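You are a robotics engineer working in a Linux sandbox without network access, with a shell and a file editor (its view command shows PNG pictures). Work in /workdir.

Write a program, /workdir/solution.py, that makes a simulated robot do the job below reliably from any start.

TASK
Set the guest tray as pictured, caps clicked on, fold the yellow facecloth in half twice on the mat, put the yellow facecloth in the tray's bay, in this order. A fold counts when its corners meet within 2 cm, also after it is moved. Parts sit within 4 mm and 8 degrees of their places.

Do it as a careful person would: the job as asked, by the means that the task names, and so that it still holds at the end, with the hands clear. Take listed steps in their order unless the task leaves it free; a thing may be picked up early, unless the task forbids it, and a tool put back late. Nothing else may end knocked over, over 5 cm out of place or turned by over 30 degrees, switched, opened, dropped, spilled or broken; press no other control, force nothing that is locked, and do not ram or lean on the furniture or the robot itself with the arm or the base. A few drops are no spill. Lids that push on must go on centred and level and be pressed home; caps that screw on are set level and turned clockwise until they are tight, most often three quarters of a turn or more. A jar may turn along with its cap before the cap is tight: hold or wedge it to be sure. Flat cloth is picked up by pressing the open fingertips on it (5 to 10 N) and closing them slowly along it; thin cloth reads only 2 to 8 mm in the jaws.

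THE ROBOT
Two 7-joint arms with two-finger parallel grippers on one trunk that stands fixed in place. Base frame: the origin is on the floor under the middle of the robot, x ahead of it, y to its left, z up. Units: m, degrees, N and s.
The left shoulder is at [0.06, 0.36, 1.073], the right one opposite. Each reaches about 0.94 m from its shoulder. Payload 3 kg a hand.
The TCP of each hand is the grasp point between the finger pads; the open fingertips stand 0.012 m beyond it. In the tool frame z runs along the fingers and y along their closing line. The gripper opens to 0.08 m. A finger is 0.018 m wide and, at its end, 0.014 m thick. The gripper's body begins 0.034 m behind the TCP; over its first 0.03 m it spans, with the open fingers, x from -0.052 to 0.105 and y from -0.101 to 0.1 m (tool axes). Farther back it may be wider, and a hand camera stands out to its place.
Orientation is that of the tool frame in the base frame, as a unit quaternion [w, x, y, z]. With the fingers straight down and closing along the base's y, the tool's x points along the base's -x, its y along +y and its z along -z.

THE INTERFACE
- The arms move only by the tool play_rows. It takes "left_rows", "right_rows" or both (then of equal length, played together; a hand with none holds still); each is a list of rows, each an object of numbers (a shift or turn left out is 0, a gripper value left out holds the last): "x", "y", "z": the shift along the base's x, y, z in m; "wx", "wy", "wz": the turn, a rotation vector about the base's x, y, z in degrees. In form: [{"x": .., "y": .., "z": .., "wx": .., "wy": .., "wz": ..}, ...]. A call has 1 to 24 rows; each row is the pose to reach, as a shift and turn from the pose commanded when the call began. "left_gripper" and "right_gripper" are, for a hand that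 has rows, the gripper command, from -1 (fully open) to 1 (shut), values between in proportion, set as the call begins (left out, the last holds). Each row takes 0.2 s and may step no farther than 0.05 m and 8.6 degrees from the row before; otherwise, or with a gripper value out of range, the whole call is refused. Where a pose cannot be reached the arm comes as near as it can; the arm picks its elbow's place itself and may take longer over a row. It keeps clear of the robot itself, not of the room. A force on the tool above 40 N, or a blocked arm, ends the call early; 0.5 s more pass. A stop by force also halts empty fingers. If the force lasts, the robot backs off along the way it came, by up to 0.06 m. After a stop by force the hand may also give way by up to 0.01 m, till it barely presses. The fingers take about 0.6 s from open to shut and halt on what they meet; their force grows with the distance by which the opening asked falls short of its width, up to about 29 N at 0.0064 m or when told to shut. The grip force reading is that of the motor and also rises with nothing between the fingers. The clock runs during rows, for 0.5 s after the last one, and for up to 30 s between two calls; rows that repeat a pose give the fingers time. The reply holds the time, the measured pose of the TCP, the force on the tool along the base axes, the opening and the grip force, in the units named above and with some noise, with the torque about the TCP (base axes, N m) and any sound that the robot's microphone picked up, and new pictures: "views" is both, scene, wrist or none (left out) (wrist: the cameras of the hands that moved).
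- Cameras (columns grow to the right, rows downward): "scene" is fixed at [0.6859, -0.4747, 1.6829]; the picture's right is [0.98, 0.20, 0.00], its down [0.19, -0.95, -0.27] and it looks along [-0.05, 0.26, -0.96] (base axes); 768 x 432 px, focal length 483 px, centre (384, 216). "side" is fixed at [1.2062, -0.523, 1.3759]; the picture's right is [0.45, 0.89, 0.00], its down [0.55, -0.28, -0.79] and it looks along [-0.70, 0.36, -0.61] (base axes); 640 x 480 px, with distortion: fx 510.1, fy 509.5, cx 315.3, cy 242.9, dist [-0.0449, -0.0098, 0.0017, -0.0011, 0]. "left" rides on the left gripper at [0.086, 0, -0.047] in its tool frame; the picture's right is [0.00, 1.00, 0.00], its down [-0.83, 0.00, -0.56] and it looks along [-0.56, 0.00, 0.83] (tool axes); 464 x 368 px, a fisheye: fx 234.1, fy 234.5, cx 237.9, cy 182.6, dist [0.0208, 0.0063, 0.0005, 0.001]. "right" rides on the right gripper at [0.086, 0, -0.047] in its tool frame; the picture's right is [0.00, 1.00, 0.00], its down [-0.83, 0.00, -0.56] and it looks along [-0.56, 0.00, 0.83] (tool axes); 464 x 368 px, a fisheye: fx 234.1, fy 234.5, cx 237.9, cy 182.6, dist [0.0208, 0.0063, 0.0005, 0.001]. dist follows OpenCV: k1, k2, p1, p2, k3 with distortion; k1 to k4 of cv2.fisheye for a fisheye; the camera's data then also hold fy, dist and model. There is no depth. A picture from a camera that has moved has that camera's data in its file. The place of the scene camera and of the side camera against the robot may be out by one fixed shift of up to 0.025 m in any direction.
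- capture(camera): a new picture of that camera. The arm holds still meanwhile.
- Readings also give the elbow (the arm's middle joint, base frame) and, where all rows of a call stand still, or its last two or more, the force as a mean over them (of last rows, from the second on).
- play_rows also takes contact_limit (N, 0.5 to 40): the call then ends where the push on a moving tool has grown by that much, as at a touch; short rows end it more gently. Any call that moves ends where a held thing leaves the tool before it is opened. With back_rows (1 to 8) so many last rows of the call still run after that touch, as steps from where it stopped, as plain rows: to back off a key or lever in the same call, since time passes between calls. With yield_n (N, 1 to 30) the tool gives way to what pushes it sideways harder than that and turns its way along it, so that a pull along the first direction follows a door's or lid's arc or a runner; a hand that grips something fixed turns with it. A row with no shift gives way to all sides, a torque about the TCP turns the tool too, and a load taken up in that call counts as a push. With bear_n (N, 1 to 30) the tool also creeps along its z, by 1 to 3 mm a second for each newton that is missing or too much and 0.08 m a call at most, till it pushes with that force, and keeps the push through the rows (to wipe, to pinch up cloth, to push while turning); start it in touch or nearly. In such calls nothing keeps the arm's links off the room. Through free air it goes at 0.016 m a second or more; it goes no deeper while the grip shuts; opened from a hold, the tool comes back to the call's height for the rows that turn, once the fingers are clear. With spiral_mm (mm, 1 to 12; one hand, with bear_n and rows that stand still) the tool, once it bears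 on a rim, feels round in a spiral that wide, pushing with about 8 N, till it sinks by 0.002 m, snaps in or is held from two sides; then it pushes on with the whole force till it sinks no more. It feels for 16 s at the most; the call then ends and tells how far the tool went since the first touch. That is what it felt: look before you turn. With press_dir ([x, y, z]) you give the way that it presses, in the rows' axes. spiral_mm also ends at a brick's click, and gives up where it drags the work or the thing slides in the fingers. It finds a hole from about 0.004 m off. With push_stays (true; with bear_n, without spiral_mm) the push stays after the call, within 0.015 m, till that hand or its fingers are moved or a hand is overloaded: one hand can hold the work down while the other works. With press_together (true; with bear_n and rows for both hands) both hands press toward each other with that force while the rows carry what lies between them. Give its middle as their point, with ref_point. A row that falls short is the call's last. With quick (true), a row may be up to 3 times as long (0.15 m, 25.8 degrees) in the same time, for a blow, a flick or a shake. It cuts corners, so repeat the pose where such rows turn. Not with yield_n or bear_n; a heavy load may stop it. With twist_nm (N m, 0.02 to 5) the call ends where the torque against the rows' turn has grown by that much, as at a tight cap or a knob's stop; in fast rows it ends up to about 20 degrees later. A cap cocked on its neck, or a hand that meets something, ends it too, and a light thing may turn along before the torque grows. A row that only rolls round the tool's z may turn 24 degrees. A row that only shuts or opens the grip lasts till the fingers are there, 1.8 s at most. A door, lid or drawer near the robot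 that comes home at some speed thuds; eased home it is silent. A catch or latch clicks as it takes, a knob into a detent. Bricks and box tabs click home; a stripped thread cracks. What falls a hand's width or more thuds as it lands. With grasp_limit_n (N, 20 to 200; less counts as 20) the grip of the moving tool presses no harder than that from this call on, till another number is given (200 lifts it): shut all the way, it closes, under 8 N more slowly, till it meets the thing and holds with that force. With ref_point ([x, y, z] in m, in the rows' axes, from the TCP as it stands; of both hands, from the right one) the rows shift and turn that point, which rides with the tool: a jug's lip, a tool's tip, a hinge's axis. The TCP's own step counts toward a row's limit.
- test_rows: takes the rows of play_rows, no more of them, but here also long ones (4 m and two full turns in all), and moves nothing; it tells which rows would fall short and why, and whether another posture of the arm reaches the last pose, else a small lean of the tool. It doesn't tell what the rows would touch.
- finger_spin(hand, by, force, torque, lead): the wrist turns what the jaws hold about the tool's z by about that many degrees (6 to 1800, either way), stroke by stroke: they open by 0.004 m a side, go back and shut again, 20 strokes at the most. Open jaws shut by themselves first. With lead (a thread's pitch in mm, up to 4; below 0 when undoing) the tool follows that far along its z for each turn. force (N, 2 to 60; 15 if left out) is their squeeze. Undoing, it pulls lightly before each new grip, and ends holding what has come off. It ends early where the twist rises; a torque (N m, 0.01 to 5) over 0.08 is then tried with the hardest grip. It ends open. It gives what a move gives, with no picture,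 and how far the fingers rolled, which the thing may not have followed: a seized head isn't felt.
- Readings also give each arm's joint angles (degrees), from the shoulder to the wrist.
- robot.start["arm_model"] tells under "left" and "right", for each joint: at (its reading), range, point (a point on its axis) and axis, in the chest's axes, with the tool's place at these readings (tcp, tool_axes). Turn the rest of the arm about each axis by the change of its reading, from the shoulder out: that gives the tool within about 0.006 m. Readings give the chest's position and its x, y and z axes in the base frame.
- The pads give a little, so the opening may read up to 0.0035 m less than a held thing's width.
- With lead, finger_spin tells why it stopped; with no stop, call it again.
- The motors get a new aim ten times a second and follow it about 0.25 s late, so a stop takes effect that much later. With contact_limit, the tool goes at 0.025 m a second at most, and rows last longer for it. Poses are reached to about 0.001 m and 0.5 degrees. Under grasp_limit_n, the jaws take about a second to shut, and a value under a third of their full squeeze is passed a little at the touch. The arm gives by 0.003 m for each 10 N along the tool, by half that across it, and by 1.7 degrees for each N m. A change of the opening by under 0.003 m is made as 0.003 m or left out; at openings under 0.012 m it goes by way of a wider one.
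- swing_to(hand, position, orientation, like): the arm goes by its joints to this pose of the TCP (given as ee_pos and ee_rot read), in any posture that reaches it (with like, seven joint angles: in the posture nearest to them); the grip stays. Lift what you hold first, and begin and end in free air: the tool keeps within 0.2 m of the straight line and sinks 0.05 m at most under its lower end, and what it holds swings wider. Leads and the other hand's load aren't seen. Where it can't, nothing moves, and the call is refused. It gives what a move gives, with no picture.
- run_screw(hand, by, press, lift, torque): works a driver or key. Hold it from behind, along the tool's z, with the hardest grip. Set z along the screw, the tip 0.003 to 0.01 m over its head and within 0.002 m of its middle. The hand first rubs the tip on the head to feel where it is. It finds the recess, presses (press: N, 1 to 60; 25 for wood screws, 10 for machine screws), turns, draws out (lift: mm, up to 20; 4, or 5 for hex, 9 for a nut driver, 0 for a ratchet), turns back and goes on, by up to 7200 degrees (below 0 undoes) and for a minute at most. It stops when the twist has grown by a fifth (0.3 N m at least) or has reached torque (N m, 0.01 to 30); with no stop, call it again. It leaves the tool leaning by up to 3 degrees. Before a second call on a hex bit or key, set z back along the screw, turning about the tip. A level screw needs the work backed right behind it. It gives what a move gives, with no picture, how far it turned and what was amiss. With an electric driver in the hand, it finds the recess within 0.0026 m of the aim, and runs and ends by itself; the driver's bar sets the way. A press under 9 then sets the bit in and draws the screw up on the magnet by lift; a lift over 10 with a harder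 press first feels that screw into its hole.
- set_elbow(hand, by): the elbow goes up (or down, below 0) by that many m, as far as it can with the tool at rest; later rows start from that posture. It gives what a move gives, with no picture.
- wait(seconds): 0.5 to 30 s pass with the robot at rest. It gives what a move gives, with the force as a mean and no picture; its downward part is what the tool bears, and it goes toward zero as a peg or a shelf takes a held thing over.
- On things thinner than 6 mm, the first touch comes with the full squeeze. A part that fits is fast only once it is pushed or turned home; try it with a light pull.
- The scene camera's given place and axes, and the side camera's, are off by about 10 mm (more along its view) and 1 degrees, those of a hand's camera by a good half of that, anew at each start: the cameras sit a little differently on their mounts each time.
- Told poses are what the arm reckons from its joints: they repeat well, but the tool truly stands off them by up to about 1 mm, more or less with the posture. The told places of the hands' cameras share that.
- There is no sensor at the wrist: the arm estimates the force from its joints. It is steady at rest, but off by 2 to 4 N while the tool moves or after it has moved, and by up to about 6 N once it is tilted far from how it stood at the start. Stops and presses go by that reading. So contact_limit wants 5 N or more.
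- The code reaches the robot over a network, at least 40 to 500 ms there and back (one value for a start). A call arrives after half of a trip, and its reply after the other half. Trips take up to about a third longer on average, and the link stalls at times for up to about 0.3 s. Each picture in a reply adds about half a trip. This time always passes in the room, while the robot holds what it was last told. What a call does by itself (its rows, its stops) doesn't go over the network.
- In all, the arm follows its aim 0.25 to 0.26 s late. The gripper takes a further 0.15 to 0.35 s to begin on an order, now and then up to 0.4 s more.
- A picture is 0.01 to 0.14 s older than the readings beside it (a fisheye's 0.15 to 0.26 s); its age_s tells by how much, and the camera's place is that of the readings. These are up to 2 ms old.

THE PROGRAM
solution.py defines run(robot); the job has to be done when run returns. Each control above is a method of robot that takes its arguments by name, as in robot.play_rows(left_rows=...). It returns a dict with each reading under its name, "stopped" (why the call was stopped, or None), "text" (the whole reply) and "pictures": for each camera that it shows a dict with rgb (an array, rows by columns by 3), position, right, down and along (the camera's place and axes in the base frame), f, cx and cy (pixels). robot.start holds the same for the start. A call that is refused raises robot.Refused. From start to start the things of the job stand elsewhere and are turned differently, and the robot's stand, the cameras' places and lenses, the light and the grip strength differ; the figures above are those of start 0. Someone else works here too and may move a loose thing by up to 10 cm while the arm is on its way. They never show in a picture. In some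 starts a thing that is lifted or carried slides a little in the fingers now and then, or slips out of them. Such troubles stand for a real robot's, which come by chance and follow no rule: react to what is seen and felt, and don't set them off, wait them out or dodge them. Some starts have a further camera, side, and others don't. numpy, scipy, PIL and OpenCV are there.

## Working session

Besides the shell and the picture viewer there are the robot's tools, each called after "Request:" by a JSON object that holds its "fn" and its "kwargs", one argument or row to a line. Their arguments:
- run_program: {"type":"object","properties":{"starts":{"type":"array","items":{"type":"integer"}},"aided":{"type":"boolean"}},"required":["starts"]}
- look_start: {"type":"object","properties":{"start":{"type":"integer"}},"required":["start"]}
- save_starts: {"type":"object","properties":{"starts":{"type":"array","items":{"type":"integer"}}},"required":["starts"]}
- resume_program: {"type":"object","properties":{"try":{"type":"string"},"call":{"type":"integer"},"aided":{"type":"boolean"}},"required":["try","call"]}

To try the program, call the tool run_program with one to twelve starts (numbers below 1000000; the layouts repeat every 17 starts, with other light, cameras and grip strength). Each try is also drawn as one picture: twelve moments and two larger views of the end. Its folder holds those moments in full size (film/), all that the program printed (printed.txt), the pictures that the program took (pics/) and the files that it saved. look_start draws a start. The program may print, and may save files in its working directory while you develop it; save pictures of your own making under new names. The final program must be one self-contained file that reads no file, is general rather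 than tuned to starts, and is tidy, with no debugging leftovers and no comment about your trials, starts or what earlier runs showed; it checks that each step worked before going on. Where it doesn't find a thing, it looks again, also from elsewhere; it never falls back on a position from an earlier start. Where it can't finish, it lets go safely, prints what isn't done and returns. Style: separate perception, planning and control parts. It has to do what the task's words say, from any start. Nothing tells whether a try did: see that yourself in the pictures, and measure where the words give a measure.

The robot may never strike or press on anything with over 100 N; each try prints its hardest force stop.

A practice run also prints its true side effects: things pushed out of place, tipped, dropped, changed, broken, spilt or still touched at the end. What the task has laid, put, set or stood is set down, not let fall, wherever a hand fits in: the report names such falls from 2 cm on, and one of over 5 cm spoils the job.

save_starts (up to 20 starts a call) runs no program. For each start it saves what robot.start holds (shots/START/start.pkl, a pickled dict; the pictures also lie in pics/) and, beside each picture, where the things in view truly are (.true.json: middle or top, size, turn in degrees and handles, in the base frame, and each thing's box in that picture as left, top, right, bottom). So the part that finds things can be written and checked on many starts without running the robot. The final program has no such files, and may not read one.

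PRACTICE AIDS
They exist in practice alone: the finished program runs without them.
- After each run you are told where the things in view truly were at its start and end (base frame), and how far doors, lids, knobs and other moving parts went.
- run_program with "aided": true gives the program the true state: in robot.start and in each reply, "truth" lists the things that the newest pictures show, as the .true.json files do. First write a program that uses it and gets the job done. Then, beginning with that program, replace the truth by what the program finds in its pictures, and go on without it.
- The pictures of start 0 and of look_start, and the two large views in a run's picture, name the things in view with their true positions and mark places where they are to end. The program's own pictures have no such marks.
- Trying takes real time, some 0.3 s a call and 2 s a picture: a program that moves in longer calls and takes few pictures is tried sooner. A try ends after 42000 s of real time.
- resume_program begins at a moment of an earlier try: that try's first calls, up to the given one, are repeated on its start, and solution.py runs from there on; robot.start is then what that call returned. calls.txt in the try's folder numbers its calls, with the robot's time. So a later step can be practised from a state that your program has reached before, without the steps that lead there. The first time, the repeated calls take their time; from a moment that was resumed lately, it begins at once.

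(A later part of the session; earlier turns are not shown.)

Request:
{"fn": "run_program", "kwargs": {
  "starts": [0,1,2,3,4,5,6,7,9,10],
  "aided": true
}}

```text
start 0: the program ran to its end; ended at 617 s after 278 calls; force stops 0; side effects: none; picture: runs/013_start0/film.png
truly, at the start (base frame, m): soap dish middle [0.908, -0.235, 0.749], turned -1.0 degrees; soap rest middle [0.868, -0.304, 0.746], turned 9.0 degrees; guest soap middle [0.785, -0.288, 0.749], turned 75.0 degrees; cotton pot middle [0.824, -0.214, 0.763], turned -2.0 degrees; pot lid middle [0.716, -0.33, 0.749], turned -91.0 degrees; shampoo bottle middle [0.661, -0.209, 0.78], turned 4.0 degrees; lotion bottle middle [0.709, -0.258, 0.78], turned 7.0 degrees; shower gel bottle middle [0.71, -0.208, 0.78], turned 11.0 degrees; bath oil bottle middle [0.597, -0.219, 0.78], turned -13.0 degrees; bottle cap middle [0.565, -0.337, 0.748], turned 169.0 degrees; bottle cap middle [0.66, -0.311, 0.748], turned 43.0 degrees; bottle cap middle [0.614, -0.274, 0.748], turned -103.0 degrees; bottle cap middle [0.665, -0.265, 0.748], turned 0.0 degrees; yellow facecloth middle [0.431, -0.164, 0.771], its own corners [[0.386, -0.255, 0.753], [0.436, -0.189, 0.746], [0.484, -0.079, 0.812], [0.371, -0.232, 0.766]], 22% lying open; mat top [0.415, -0.164, 0.743], turned 0.0 degrees; tray's bay top [0.685, -0.084, 0.748], turned 0.0 degrees
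truly, at the end (base frame, m): soap dish middle [0.818, -0.121, 0.757], turned 2.0 degrees; soap rest middle [0.818, -0.121, 0.758], turned 2.0 degrees; guest soap middle [0.817, -0.121, 0.773], turned -178.0 degrees; cotton pot middle [0.901, -0.119, 0.771], turned 27.0 degrees; pot lid middle [0.901, -0.118, 0.796], turned -46.0 degrees; shampoo bottle middle [0.792, -0.031, 0.788], turned 81.0 degrees; lotion bottle middle [0.833, -0.03, 0.788], turned -7.0 degrees; shower gel bottle middle [0.874, -0.03, 0.788], turned -44.0 degrees; bath oil bottle middle [0.914, -0.029, 0.788], turned -72.0 degrees; bottle cap middle [0.792, -0.031, 0.825], turned 169.0 degrees; bottle cap middle [0.833, -0.03, 0.825], turned -46.0 degrees; bottle cap middle [0.874, -0.03, 0.825], turned -133.0 degrees; bottle cap middle [0.914, -0.029, 0.825], turned -29.0 degrees; yellow facecloth middle [0.42, -0.288, 0.76], its own corners [[0.334, -0.225, 0.746], [0.391, -0.305, 0.746], [0.358, -0.35, 0.743], [0.366, -0.299, 0.761]], 28% lying open; mat top [0.415, -0.164, 0.743], turned 0.0 degrees; tray's bay top [0.684, -0.082, 0.748], turned 1.0 degrees

start 1: the program ran to its end; ended at 666 s after 293 calls; force stops 1, the hardest at 40 N; side effects: none; picture: runs/013_start1/film.png
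truly, at the start (base frame, m): soap dish middle [0.916, -0.172, 0.749], turned -9.0 degrees; soap rest middle [0.934, -0.256, 0.746], turned -64.0 degrees; guest soap middle [0.855, -0.261, 0.749], turned 109.0 degrees; cotton pot middle [0.837, -0.192, 0.763], turned 2.0 degrees; pot lid middle [0.76, -0.238, 0.749], turned 2.0 degrees; shampoo bottle middle [0.662, -0.165, 0.78], turned 179.0 degrees; lotion bottle middle [0.717, -0.167, 0.78], turned 4.0 degrees; shower gel bottle middle [0.766, -0.16, 0.78], turned -1.0 degrees; bath oil bottle middle [0.61, -0.183, 0.78], turned -10.0 degrees; bottle cap middle [0.611, -0.236, 0.748], turned -6.0 degrees; bottle cap middle [0.612, -0.289, 0.748], turned 44.0 degrees; bottle cap middle [0.661, -0.263, 0.748], turned 104.0 degrees; bottle cap middle [0.676, -0.216, 0.748], turned -1.0 degrees; yellow facecloth middle [0.384, -0.094, 0.77], its own corners [[0.31, -0.173, 0.752], [0.38, -0.127, 0.746], [0.474, -0.008, 0.764], [0.31, -0.131, 0.767]], 23% lying open; mat top [0.415, -0.114, 0.743], turned 0.0 degrees; tray's bay top [0.685, -0.034, 0.748], turned 0.0 degrees
truly, at the end (base frame, m): soap dish middle [0.815, -0.073, 0.757], turned 1.0 degrees; soap rest middle [0.814, -0.073, 0.758], turned 1.0 degrees; guest soap middle [0.815, -0.074, 0.773], turned -179.0 degrees; cotton pot middle [0.899, -0.07, 0.771], turned 20.0 degrees; pot lid middle [0.898, -0.07, 0.796], turned 33.0 degrees; shampoo bottle middle [0.79, 0.019, 0.788], turned -134.0 degrees; lotion bottle middle [0.831, 0.019, 0.788], turned 4.0 degrees; shower gel bottle middle [0.873, 0.019, 0.788], turned -61.0 degrees; bath oil bottle middle [0.913, 0.02, 0.788], turned -69.0 degrees; bottle cap middle [0.79, 0.019, 0.825], turned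 -80.0 degrees; bottle cap middle [0.831, 0.019, 0.825], turned 149.0 degrees; bottle cap middle [0.873, 0.019, 0.825], turned -166.0 degrees; bottle cap middle [0.913, 0.02, 0.825], turned -45.0 degrees; yellow facecloth middle [0.396, -0.217, 0.77], its own corners [[0.297, -0.249, 0.751], [0.377, -0.212, 0.755], [0.536, -0.226, 0.763], [0.314, -0.205, 0.766]], 23% lying open; mat top [0.415, -0.114, 0.743], turned 0.0 degrees; tray's bay top [0.682, -0.033, 0.748], turned 1.0 degrees

start 2: the program ran to its end; ended at 528 s after 281 calls; force stops 1, the hardest at 40 N; side effects: none; picture: runs/013_start2/film.png
truly, at the start (base frame, m): soap dish middle [0.933, -0.212, 0.749], turned 1.0 degrees; soap rest middle [0.923, -0.331, 0.746], turned 133.0 degrees; guest soap middle [0.846, -0.291, 0.749], turned 87.0 degrees; cotton pot middle [0.83, -0.217, 0.763], turned -48.0 degrees; pot lid middle [0.756, -0.333, 0.749], turned 65.0 degrees; shampoo bottle middle [0.698, -0.212, 0.78], turned -1.0 degrees; lotion bottle middle [0.731, -0.265, 0.78], turned 115.0 degrees; shower gel bottle middle [0.746, -0.214, 0.78], turned -3.0 degrees; bath oil bottle middle [0.61, -0.211, 0.78], turned 8.0 degrees; bottle cap middle [0.602, -0.348, 0.748], turned 26.0 degrees; bottle cap middle [0.696, -0.342, 0.748], turned -13.0 degrees; bottle cap middle [0.63, -0.276, 0.748], turned 36.0 degrees; bottle cap middle [0.682, -0.286, 0.748], turned 125.0 degrees; yellow facecloth middle [0.457, -0.126, 0.766], its own corners [[0.394, -0.201, 0.753], [0.457, -0.144, 0.746], [0.599, -0.134, 0.766], [0.376, -0.173, 0.761]], 31% lying open; mat top [0.415, -0.164, 0.743], turned 0.0 degrees; tray's bay top [0.685, -0.084, 0.748], turned 0.0 degrees
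truly, at the end (base frame, m): soap dish middle [0.817, -0.123, 0.757], turned 1.0 degrees; soap rest middle [0.817, -0.123, 0.758], turned -179.0 degrees; guest soap middle [0.817, -0.124, 0.773], turned -179.0 degrees; cotton pot middle [0.899, -0.12, 0.771], turned -14.0 degrees; pot lid middle [0.899, -0.12, 0.796], turned 112.0 degrees; shampoo bottle middle [0.791, -0.031, 0.788], turned 90.0 degrees; lotion bottle middle [0.832, -0.031, 0.788], turned 101.0 degrees; shower gel bottle middle [0.873, -0.031, 0.788], turned -18.0 degrees; bath oil bottle middle [0.913, -0.03, 0.788], turned -7.0 degrees; bottle cap middle [0.791, -0.031, 0.825], turned 27.0 degrees; bottle cap middle [0.832, -0.031, 0.825], turned -43.0 degrees; bottle cap middle [0.873, -0.031, 0.825], turned 21.0 degrees; bottle cap middle [0.913, -0.03, 0.825], turned 93.0 degrees; yellow facecloth middle [0.374, -0.263, 0.77], its own corners [[0.34, -0.307, 0.746], [0.361, -0.282, 0.746], [0.426, -0.322, 0.789], [0.288, -0.275, 0.747]], 21% lying open; mat top [0.415, -0.164, 0.743], turned 0.0 degrees; tray's bay top [0.683, -0.084, 0.748], turned 1.0 degrees

start 3: the program ran to its end; ended at 515 s after 264 calls; force stops 0; side effects: none; picture: runs/013_start3/film.png
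truly, at the start (base frame, m): soap dish middle [0.785, -0.522, 0.749], turned -44.0 degrees; soap rest middle [0.737, -0.594, 0.746], turned -69.0 degrees; guest soap middle [0.668, -0.521, 0.749], turned -111.0 degrees; cotton pot middle [0.701, -0.444, 0.763], turned -42.0 degrees; pot lid middle [0.615, -0.469, 0.749], turned -46.0 degrees; shampoo bottle middle [0.57, -0.332, 0.78], turned -26.0 degrees; lotion bottle middle [0.578, -0.514, 0.78], turned 15.0 degrees; shower gel bottle middle [0.625, -0.381, 0.78], turned 12.0 degrees; bath oil bottle middle [0.543, -0.278, 0.78], turned 112.0 degrees; bottle cap middle [0.546, -0.464, 0.748], turned 38.0 degrees; bottle cap middle [0.556, -0.409, 0.748], turned 10.0 degrees; bottle cap middle [0.523, -0.371, 0.748], turned 15.0 degrees; bottle cap middle [0.453, -0.363, 0.748], turned -175.0 degrees; yellow facecloth middle [0.491, -0.085, 0.767], its own corners [[0.397, -0.123, 0.752], [0.478, -0.105, 0.746], [0.609, -0.163, 0.757], [0.404, -0.081, 0.766]], 29% lying open; mat top [0.46, -0.126, 0.743], turned -45.0 degrees; tray's bay top [0.708, -0.26, 0.748], turned -45.0 degrees
truly, at the end (base frame, m): soap dish middle [0.774, -0.381, 0.757], turned -45.0 degrees; soap rest middle [0.773, -0.381, 0.758], turned 135.0 degrees; guest soap middle [0.771, -0.379, 0.773], turned -45.0 degrees; cotton pot middle [0.834, -0.439, 0.771], turned -28.0 degrees; pot lid middle [0.834, -0.438, 0.796], turned -17.0 degrees; shampoo bottle middle [0.821, -0.3, 0.788], turned -38.0 degrees; lotion bottle middle [0.85, -0.328, 0.788], turned 123.0 degrees; shower gel bottle middle [0.879, -0.357, 0.788], turned 103.0 degrees; bath oil bottle middle [0.908, -0.386, 0.788], turned -170.0 degrees; bottle cap middle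 [0.821, -0.3, 0.825], turned 117.0 degrees; bottle cap middle [0.85, -0.328, 0.825], turned 117.0 degrees; bottle cap middle [0.879, -0.357, 0.825], turned 75.0 degrees; bottle cap middle [0.908, -0.386, 0.825], turned -113.0 degrees; yellow facecloth middle [0.361, -0.212, 0.761], its own corners [[0.338, -0.133, 0.746], [0.349, -0.207, 0.746], [0.349, -0.346, 0.741], [0.32, -0.164, 0.796]], 28% lying open; mat top [0.46, -0.126, 0.743], turned -45.0 degrees; tray's bay top [0.708, -0.259, 0.748], turned -45.0 degrees

start 4: the program ran to its end; ended at 492 s after 267 calls; force stops 2, the hardest at 56 N; side effects: none; picture: runs/013_start4/film.png
truly, at the start (base frame, m): soap dish middle [0.915, -0.174, 0.749], turned 0.0 degrees; soap rest middle [0.908, -0.259, 0.746], turned 119.0 degrees; guest soap middle [0.837, -0.248, 0.749], turned 80.0 degrees; cotton pot middle [0.768, -0.168, 0.763], turned 1.0 degrees; pot lid middle [0.737, -0.237, 0.749], turned 9.0 degrees; shampoo bottle middle [0.645, -0.156, 0.78], turned 2.0 degrees; lotion bottle middle [0.572, -0.298, 0.78], turned 113.0 degrees; shower gel bottle middle [0.604, -0.216, 0.78], turned -120.0 degrees; bath oil bottle middle [0.582, -0.156, 0.78], turned -2.0 degrees; bottle cap middle [0.698, -0.166, 0.748], turned 46.0 degrees; bottle cap middle [0.668, -0.249, 0.748], turned -61.0 degrees; bottle cap middle [0.757, -0.306, 0.748], turned 89.0 degrees; bottle cap middle [0.713, -0.296, 0.748], turned 23.0 degrees; yellow facecloth middle [0.404, -0.079, 0.766], its own corners [[0.369, -0.172, 0.752], [0.412, -0.103, 0.746], [0.541, -0.04, 0.76], [0.342, -0.142, 0.765]], 29% lying open; mat top [0.415, -0.114, 0.743], turned 0.0 degrees; tray's bay top [0.685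, -0.034, 0.748], turned 0.0 degrees
truly, at the end (base frame, m): soap dish middle [0.816, -0.073, 0.757], turned 0.0 degrees; soap rest middle [0.815, -0.072, 0.758], turned -180.0 degrees; guest soap middle [0.812, -0.07, 0.773], turned -177.0 degrees; cotton pot middle [0.899, -0.073, 0.771], turned 29.0 degrees; pot lid middle [0.899, -0.072, 0.796], turned 37.0 degrees; shampoo bottle middle [0.792, 0.017, 0.788], turned 45.0 degrees; lotion bottle middle [0.833, 0.016, 0.788], turned 67.0 degrees; shower gel bottle middle [0.873, 0.016, 0.788], turned -176.0 degrees; bath oil bottle middle [0.914, 0.017, 0.788], turned -61.0 degrees; bottle cap middle [0.792, 0.017, 0.825], turned 31.0 degrees; bottle cap middle [0.833, 0.016, 0.825], turned -92.0 degrees; bottle cap middle [0.873, 0.016, 0.825], turned -12.0 degrees; bottle cap middle [0.914, 0.017, 0.825], turned 11.0 degrees; yellow facecloth middle [0.378, -0.255, 0.765], its own corners [[0.295, -0.243, 0.746], [0.381, -0.248, 0.745], [0.513, -0.276, 0.746], [0.289, -0.31, 0.743]], 27% lying open; mat top [0.415, -0.114, 0.743], turned 0.0 degrees; tray's bay top [0.683, -0.034, 0.748], turned 0.0 degrees

start 5: the program ran to its end; ended at 676 s after 270 calls; force stops 2, the hardest at 59 N; side effects: none; picture: runs/013_start5/film.png
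truly, at the start (base frame, m): soap dish middle [0.928, -0.237, 0.749], turned -3.0 degrees; soap rest middle [0.92, -0.325, 0.746], turned 112.0 degrees; guest soap middle [0.816, -0.331, 0.749], turned -179.0 degrees; cotton pot middle [0.828, -0.22, 0.763], turned 13.0 degrees; pot lid middle [0.749, -0.285, 0.749], turned -1.0 degrees; shampoo bottle middle [0.607, -0.262, 0.78], turned 10.0 degrees; lotion bottle middle [0.689, -0.276, 0.78], turned -13.0 degrees; shower gel bottle middle [0.701, -0.213, 0.78], turned -26.0 degrees; bath oil bottle middle [0.61, -0.33, 0.78], turned -73.0 degrees; bottle cap middle [0.736, -0.353, 0.748], turned -131.0 degrees; bottle cap middle [0.667, -0.353, 0.748], turned 30.0 degrees; bottle cap middle [0.626, -0.204, 0.748], turned 24.0 degrees; bottle cap middle [0.816, -0.281, 0.748], turned -102.0 degrees; yellow facecloth middle [0.401, -0.178, 0.767], its own corners [[0.374, -0.273, 0.752], [0.408, -0.199, 0.746], [0.527, -0.147, 0.783], [0.346, -0.246, 0.758]], 28% lying open; mat top [0.415, -0.164, 0.743], turned 0.0 degrees; tray's bay top [0.685, -0.084, 0.748], turned 0.0 degrees
truly, at the end (base frame, m): soap dish middle [0.817, -0.122, 0.76], turned 0.0 degrees; soap rest middle [0.92, -0.325, 0.746], turned 112.0 degrees; guest soap middle [0.816, -0.331, 0.749], turned -179.0 degrees; cotton pot middle [0.962, -0.14, 0.763], turned 15.0 degrees; pot lid middle [0.749, -0.285, 0.749], turned -1.0 degrees; shampoo bottle middle [0.792, -0.034, 0.788], turned 61.0 degrees; lotion bottle middle [0.833, -0.034, 0.788], turned -69.0 degrees; shower gel bottle middle [0.874, -0.033, 0.788], turned -85.0 degrees; bath oil bottle middle [0.91, -0.073, 0.768], turned 113.0 degrees; bottle cap middle [0.486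, 0.013, 0.748], turned 152.0 degrees; bottle cap middle [0.833, -0.034, 0.825], turned 16.0 degrees; bottle cap middle [0.874, -0.033, 0.825], turned -36.0 degrees; bottle cap middle [0.916, -0.034, 0.76], turned 143.0 degrees; yellow facecloth middle [0.379, -0.269, 0.769], its own corners [[0.286, -0.315, 0.758], [0.394, -0.296, 0.746], [0.467, -0.335, 0.792], [0.298, -0.256, 0.758]], 25% lying open; mat top [0.415, -0.164, 0.743], turned 0.0 degrees; tray's bay top [0.683, -0.084, 0.748], turned 0.0 degrees
the soap dish cannot be reached

start 6: the program ran to its end; ended at 567 s after 300 calls; force stops 0; side effects: none; picture: runs/013_start6/film.png
truly, at the start (base frame, m): soap dish middle [0.778, -0.537, 0.749], turned -50.0 degrees; soap rest middle [0.718, -0.573, 0.746], turned -50.0 degrees; guest soap middle [0.639, -0.544, 0.749], turned -153.0 degrees; cotton pot middle [0.639, -0.454, 0.763], turned -47.0 degrees; pot lid middle [0.578, -0.481, 0.749], turned -44.0 degrees; shampoo bottle middle [0.569, -0.298, 0.78], turned -43.0 degrees; lotion bottle middle [0.495, -0.389, 0.78], turned 110.0 degrees; shower gel bottle middle [0.717, -0.461, 0.78], turned 113.0 degrees; bath oil bottle middle [0.611, -0.343, 0.78], turned -127.0 degrees; bottle cap middle [0.412, -0.349, 0.748], turned -36.0 degrees; bottle cap middle [0.555, -0.433, 0.748], turned 37.0 degrees; bottle cap middle [0.544, -0.349, 0.748], turned -26.0 degrees; bottle cap middle [0.673, -0.413, 0.748], turned 31.0 degrees; yellow facecloth middle [0.51, -0.127, 0.768], its own corners [[0.41, -0.138, 0.753], [0.494, -0.141, 0.746], [0.622, -0.227, 0.767], [0.418, -0.107, 0.77]], 30% lying open; mat top [0.46, -0.126, 0.743], turned -45.0 degrees; tray's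 bay top [0.708, -0.26, 0.748], turned -45.0 degrees
truly, at the end (base frame, m): soap dish middle [0.778, -0.537, 0.749], turned -50.0 degrees; soap rest middle [0.718, -0.573, 0.746], turned -50.0 degrees; guest soap middle [0.639, -0.544, 0.749], turned -153.0 degrees; cotton pot middle [0.639, -0.454, 0.763], turned -47.0 degrees; pot lid middle [0.578, -0.481, 0.749], turned -44.0 degrees; shampoo bottle middle [0.821, -0.3, 0.788], turned -53.0 degrees; lotion bottle middle [0.849, -0.328, 0.788], turned -157.0 degrees; shower gel bottle middle [0.878, -0.357, 0.788], turned -141.0 degrees; bath oil bottle middle [0.908, -0.385, 0.788], turned -35.0 degrees; bottle cap middle [0.821, -0.3, 0.825], turned 28.0 degrees; bottle cap middle [0.849, -0.328, 0.825], turned 177.0 degrees; bottle cap middle [0.878, -0.357, 0.825], turned 32.0 degrees; bottle cap middle [0.673, -0.413, 0.748], turned 31.0 degrees; yellow facecloth middle [0.369, -0.175, 0.769], its own corners [[0.322, -0.17, 0.746], [0.362, -0.197, 0.746], [0.435, -0.285, 0.749], [0.314, -0.117, 0.757]], 24% lying open; mat top [0.46, -0.126, 0.743], turned -45.0 degrees; tray's bay top [0.707, -0.26, 0.748], turned -44.0 degrees
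the orange cap would not go into its place

start 7: the program ran to its end; ended at 609 s after 314 calls; force stops 0; side effects: none; picture: runs/013_start7/film.png
truly, at the start (base frame, m): soap dish middle [0.927, -0.186, 0.749], turned 8.0 degrees; soap rest middle [0.918, -0.256, 0.746], turned -8.0 degrees; guest soap middle [0.831, -0.278, 0.749], turned 89.0 degrees; cotton pot middle [0.83, -0.194, 0.763], turned -12.0 degrees; pot lid middle [0.742, -0.232, 0.749], turned -174.0 degrees; shampoo bottle middle [0.645, -0.166, 0.78], turned 20.0 degrees; lotion bottle middle [0.734, -0.159, 0.78], turned 1.0 degrees; shower gel bottle middle [0.913, -0.318, 0.78], turned 134.0 degrees; bath oil bottle middle [0.587, -0.2, 0.78], turned -5.0 degrees; bottle cap middle [0.637, -0.233, 0.748], turned 42.0 degrees; bottle cap middle [0.742, -0.301, 0.748], turned 41.0 degrees; bottle cap middle [0.556, -0.288, 0.748], turned -52.0 degrees; bottle cap middle [0.686, -0.263, 0.748], turned 98.0 degrees; yellow facecloth middle [0.416, -0.127, 0.766], its own corners [[0.391, -0.224, 0.754], [0.424, -0.148, 0.746], [0.547, -0.079, 0.774], [0.363, -0.201, 0.757]], 30% lying open; mat top [0.415, -0.114, 0.743], turned 0.0 degrees; tray's bay top [0.685, -0.034, 0.748], turned 0.0 degrees
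truly, at the end (base frame, m): soap dish middle [0.816, -0.072, 0.757], turned -178.0 degrees; soap rest middle [0.817, -0.072, 0.758], turned 2.0 degrees; guest soap middle [0.816, -0.072, 0.773], turned -178.0 degrees; cotton pot middle [0.899, -0.071, 0.771], turned 18.0 degrees; pot lid middle [0.899, -0.07, 0.796], turned -144.0 degrees; shampoo bottle middle [0.791, 0.019, 0.788], turned 49.0 degrees; lotion bottle middle [0.832, 0.019, 0.788], turned -61.0 degrees; shower gel bottle middle [0.872, 0.018, 0.788], turned -127.0 degrees; bath oil bottle middle [0.914, 0.019, 0.788], turned -64.0 degrees; bottle cap middle [0.791, 0.019, 0.825], turned 56.0 degrees; bottle cap middle [0.832, 0.019, 0.825], turned 21.0 degrees; bottle cap middle [0.872, 0.018, 0.825], turned -77.0 degrees; bottle cap middle [0.914, 0.019, 0.825], turned 69.0 degrees; yellow facecloth middle [0.381, -0.215, 0.769], its own corners [[0.349, -0.255, 0.746], [0.381, -0.239, 0.746], [0.466, -0.288, 0.767], [0.308, -0.218, 0.746]], 22% lying open; mat top [0.415, -0.114, 0.743], turned 0.0 degrees; tray's bay top [0.683, -0.033, 0.748], turned 0.0 degrees

start 9: the program ran to its end; ended at 616 s after 331 calls; force stops 0; side effects: none; picture: runs/013_start9/film.png
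truly, at the start (base frame, m): soap dish middle [0.819, -0.462, 0.749], turned -41.0 degrees; soap rest middle [0.785, -0.536, 0.746], turned -25.0 degrees; guest soap middle [0.726, -0.433, 0.749], turned 52.0 degrees; cotton pot middle [0.785, -0.378, 0.763], turned -48.0 degrees; pot lid middle [0.67, -0.383, 0.749], turned -51.0 degrees; shampoo bottle middle [0.653, -0.245, 0.78], turned -59.0 degrees; lotion bottle middle [0.612, -0.344, 0.78], turned -114.0 degrees; shower gel bottle middle [0.699, -0.278, 0.78], turned -42.0 degrees; bath oil bottle middle [0.658, -0.312, 0.78], turned -54.0 degrees; bottle cap middle [0.58, -0.289, 0.748], turned -26.0 degrees; bottle cap middle [0.523, -0.321, 0.748], turned -112.0 degrees; bottle cap middle [0.562, -0.364, 0.748], turned -154.0 degrees; bottle cap middle [0.683, -0.472, 0.748], turned 129.0 degrees; yellow facecloth middle [0.478, -0.055, 0.765], its own corners [[0.387, -0.092, 0.755], [0.467, -0.075, 0.746], [0.606, -0.125, 0.758], [0.385, -0.063, 0.759]], 32% lying open; mat top [0.531, -0.056, 0.743], turned -45.0 degrees; tray's bay top [0.778, -0.19, 0.748], turned -45.0 degrees
truly, at the end (base frame, m): soap dish middle [0.838, -0.313, 0.763], turned -46.0 degrees; soap rest middle [0.771, -0.495, 0.746], turned 45.0 degrees; guest soap middle [0.726, -0.433, 0.749], turned 52.0 degrees; cotton pot middle [0.785, -0.378, 0.763], turned -48.0 degrees; pot lid middle [0.67, -0.383, 0.749], turned -51.0 degrees; shampoo bottle middle [0.89, -0.232, 0.788], turned -87.0 degrees; lotion bottle middle [0.918, -0.261, 0.788], turned -23.0 degrees; shower gel bottle middle [0.947, -0.29, 0.788], turned 51.0 degrees; bath oil bottle middle [0.975, -0.319, 0.788], turned 20.0 degrees; bottle cap middle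 [0.89, -0.232, 0.825], turned 30.0 degrees; bottle cap middle [0.918, -0.261, 0.825], turned -52.0 degrees; bottle cap middle [0.947, -0.29, 0.825], turned -91.0 degrees; bottle cap middle [0.975, -0.319, 0.825], turned -154.0 degrees; yellow facecloth middle [0.435, -0.1, 0.767], its own corners [[0.35, -0.093, 0.752], [0.41, -0.137, 0.746], [0.505, -0.201, 0.746], [0.362, -0.055, 0.752]], 25% lying open; mat top [0.531, -0.056, 0.743], turned -45.0 degrees; tray's bay top [0.776, -0.19, 0.748], turned -45.0 degrees
the soap rest would not go into its place

start 10: the program ran to its end; ended at 603 s after 261 calls; force stops 1, the hardest at 40 N; side effects: none; picture: runs/013_start10/film.png
truly, at the start (base frame, m): soap dish middle [0.785, -0.54, 0.749], turned -28.0 degrees; soap rest middle [0.709, -0.569, 0.746], turned -51.0 degrees; guest soap middle [0.65, -0.53, 0.749], turned 49.0 degrees; cotton pot middle [0.708, -0.468, 0.763], turned -50.0 degrees; pot lid middle [0.607, -0.436, 0.749], turned -140.0 degrees; shampoo bottle middle [0.671, -0.412, 0.78], turned -172.0 degrees; lotion bottle middle [0.589, -0.36, 0.78], turned 161.0 degrees; shower gel bottle middle [0.526, -0.41, 0.78], turned 56.0 degrees; bath oil bottle middle [0.522, -0.312, 0.78], turned -43.0 degrees; bottle cap middle [0.497, -0.358, 0.748], turned -68.0 degrees; bottle cap middle [0.464, -0.403, 0.748], turned -127.0 degrees; bottle cap middle [0.583, -0.492, 0.748], turned -13.0 degrees; bottle cap middle [0.433, -0.373, 0.748], turned 131.0 degrees; yellow facecloth middle [0.483, -0.068, 0.77], its own corners [[0.386, -0.066, 0.753], [0.464, -0.079, 0.746], [0.552, -0.185, 0.766], [0.406, -0.038, 0.755]], 27% lying open; mat top [0.46, -0.126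, 0.743], turned -45.0 degrees; tray's bay top [0.708, -0.26, 0.748], turned -45.0 degrees
truly, at the end (base frame, m): soap dish middle [0.773, -0.382, 0.757], turned -45.0 degrees; soap rest middle [0.773, -0.383, 0.758], turned -45.0 degrees; guest soap middle [0.773, -0.382, 0.773], turned 135.0 degrees; cotton pot middle [0.832, -0.439, 0.771], turned -32.0 degrees; pot lid middle [0.832, -0.439, 0.796], turned -106.0 degrees; shampoo bottle middle [0.819, -0.3, 0.788], turned -166.0 degrees; lotion bottle middle [0.848, -0.328, 0.788], turned -108.0 degrees; shower gel bottle middle [0.877, -0.356, 0.788], turned 147.0 degrees; bath oil bottle middle [0.872, -0.413, 0.769], turned -175.0 degrees; bottle cap middle [0.819, -0.3, 0.825], turned -6.0 degrees; bottle cap middle [0.848, -0.328, 0.825], turned -23.0 degrees; bottle cap middle [0.877, -0.356, 0.825], turned 61.0 degrees; bottle cap middle [0.908, -0.384, 0.756], turned 175.0 degrees; yellow facecloth middle [0.368, -0.167, 0.768], its own corners [[0.287, -0.12, 0.752], [0.333, -0.197, 0.746], [0.369, -0.274, 0.771], [0.326, -0.098, 0.747]], 24% lying open; mat top [0.46, -0.126, 0.743], turned -45.0 degrees; tray's bay top [0.706, -0.259, 0.748], turned -45.0 degrees
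```

```bash
cd /workdir
grep -E "passed its limit|thud|left the tool|reach|refused|swing_to" runs/013_start*/log.txt | cut -c9-230; python - <<'E'
import glob,re,numpy as np
E={'free':[],'guard':[]}
for f in glob.glob('/workdir/runs/013*/log.txt'):
    L=open(f).read().split('\n')
    for a,b in zip(L,L[1:]):
        if b.startswith('    miss r') and 'STOP' not in a and 'bear' not in a and 'gripper' not in a:
            v=[float(x) for x in re.findall(r'-?\d+\.\d*',b)]; E['guard' if 'contact' in a else 'free'].append(v)
for k,v in E.items(): v=np.array(v); print(k,len(v),'mean',v.mean(0).round(2),'p50',np.percentile(abs(v),50,axis=0),'p90',np.percentile(abs(v),90,axis=0))
E
grep -h "^> gap " runs/013*/log.txt | wc -l; grep -h "after spiral" runs/013*/log.txt | wc -l
```

```text
_start0/log.txt: #49 swing_to t=117.0 {'hand': 'right', 'position': [0.38702927040854307, 0.08231245606162663, 0.99], 'orientation': [np.float64(0.0), np.float64(0.7081061919329386), np.float64(-0.7061059558920548), np.flo
_start1/log.txt: #45 n=3 t=108.9 {'contact_limit': 14} r [0.2609, -0.0396, 0.7655] F[0.0, -0.3, -3.9] w3.9 g44 STOP stopped in row 3 (right hand): the force on the tool passed its limit at 40 N (the readings are from after
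_start1/log.txt: #49 swing_to t=117.7 {'hand': 'right', 'position': [0.3520430833863531, 0.10630924493612685, 0.99], 'orientation': [np.float64(0.0), np.float64(0.7096009616570551), np.float64(-0.7046037717862307), np.floa
_start1/log.txt: #221 swing_to t=494.9 {'hand': 'right', 'position': [0.6006645551050223, -0.2580290988804631, 0.99], 'orientation': [np.float64(0.0), np.float64(0.9999942692133503), np.float64(0.0033854896923811856), np.f
_start10/log.txt: #27 swing_to t=47.2 {'hand': 'right', 'position': [0.5318181423331104, -0.07735598261181459, 0.99], 'orientation': [np.float64(0.0), np.float64(-0.7015834348653465), np.float64(0.7125873167005866), np.flo
_start10/log.txt: #252 n=2 t=575.8 {'contact_limit': 10} r [0.4033, 0.0354, 0.764] F[-1.6, 0.2, 0.0] w30.0 g0 STOP stopped in row 2 (right hand): the force on the tool passed its limit at 40 N (the readings are from after 
_start2/log.txt: #46 n=3 t=99.8 {'contact_limit': 14} r [0.2593, -0.0867, 0.7641] F[1.9, -2.7, -2.1] w4.0 g41 STOP stopped in row 3 (right hand): the force on the tool passed its limit at 40 N (the readings are from after 
_start2/log.txt: #50 swing_to t=111.3 {'hand': 'right', 'position': [0.3847091241382706, 0.08416511724184389, 0.99], 'orientation': [np.float64(0.0), np.float64(0.7091095197106527), np.float64(-0.7050983541717619), np.floa
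_start3/log.txt: #27 swing_to t=43.2 {'hand': 'right', 'position': [0.5319735262626997, -0.07724845565383061, 0.99], 'orientation': [np.float64(0.0), np.float64(-0.6995078781199682), np.float64(0.7146248865300592), np.floa
_start4/log.txt: #88 n=2 t=163.0 {'contact_limit': 7} r [0.5388, 0.0141, 0.8043] F[1.1, -0.5, 0.9] w29.5 g29 STOP stopped in row 2 (right hand): the force on the tool passed its limit at 40 N (the readings are from after t
_start4/log.txt: #259 n=5 t=467.6 {'right_gripper': 1.0} r [0.2617, -0.036, 0.7634] F[2.0, -1.6, 1.6] w4.0 g29 STOP stopped in row 1 (right hand): the force on the tool passed its limit at 56 N (the readings are from after
_start5/log.txt: #49 swing_to t=114.3 {'hand': 'right', 'position': [0.38653135469126754, 0.08282773455630962, 0.99], 'orientation': [np.float64(0.0), np.float64(-0.706108751097225), np.float64(0.7081034046125729), np.floa
_start5/log.txt: #230 n=14 t=587.4  r [0.4756, -0.133, 0.8045] F[1.8, -0.8, -0.1] w19.3 g0 STOP stopped in row 14 (right hand): the held thing left the tool; the commanded pose is now the measured one stopped in row 14 (ri
_start5/log.txt:TROUBLE the soap dish cannot be reached
_start5/log.txt: #262 n=5 t=647.1 {'right_gripper': 1.0} r [0.2558, -0.0886, 0.7637] F[5.1, 1.2, 1.1] w4.0 g39 STOP stopped in row 4 (right hand): the force on the tool passed its limit at 59 N (the readings are from after
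_start5/log.txt: #263 n=1 t=649.2  r [0.2558, -0.0887, 0.7639] F[-1.1, 1.2, 2.1] w3.9 g39 STOP stopped in row 1 (right hand): the force on the tool passed its limit at 43 N (the readings are from after the stop); the comma
_start7/log.txt: #107 swing_to t=205.8 {'hand': 'right', 'position': [0.49376573514816335, -0.021619007098531956, 0.99], 'orientation': [np.float64(0.0), np.float64(0.9999922222824914), np.float64(0.003944030238745453), np
free 924 mean [-0.14 -0.1  -0.79 -0.02  0.   -0.01] p50 [0.3 0.3 0.3 0.1 0.1 0.1] p90 [0.8  0.9  1.27 0.3  0.3  0.3 ]
guard 243 mean [-0.03  0.04  0.26 -0.02  0.01 -0.03] p50 [0.3 0.3 0.4 0.1 0.1 0.1] p90 [0.78 0.78 1.7  0.3  0.3  0.3 ]
230
114
```

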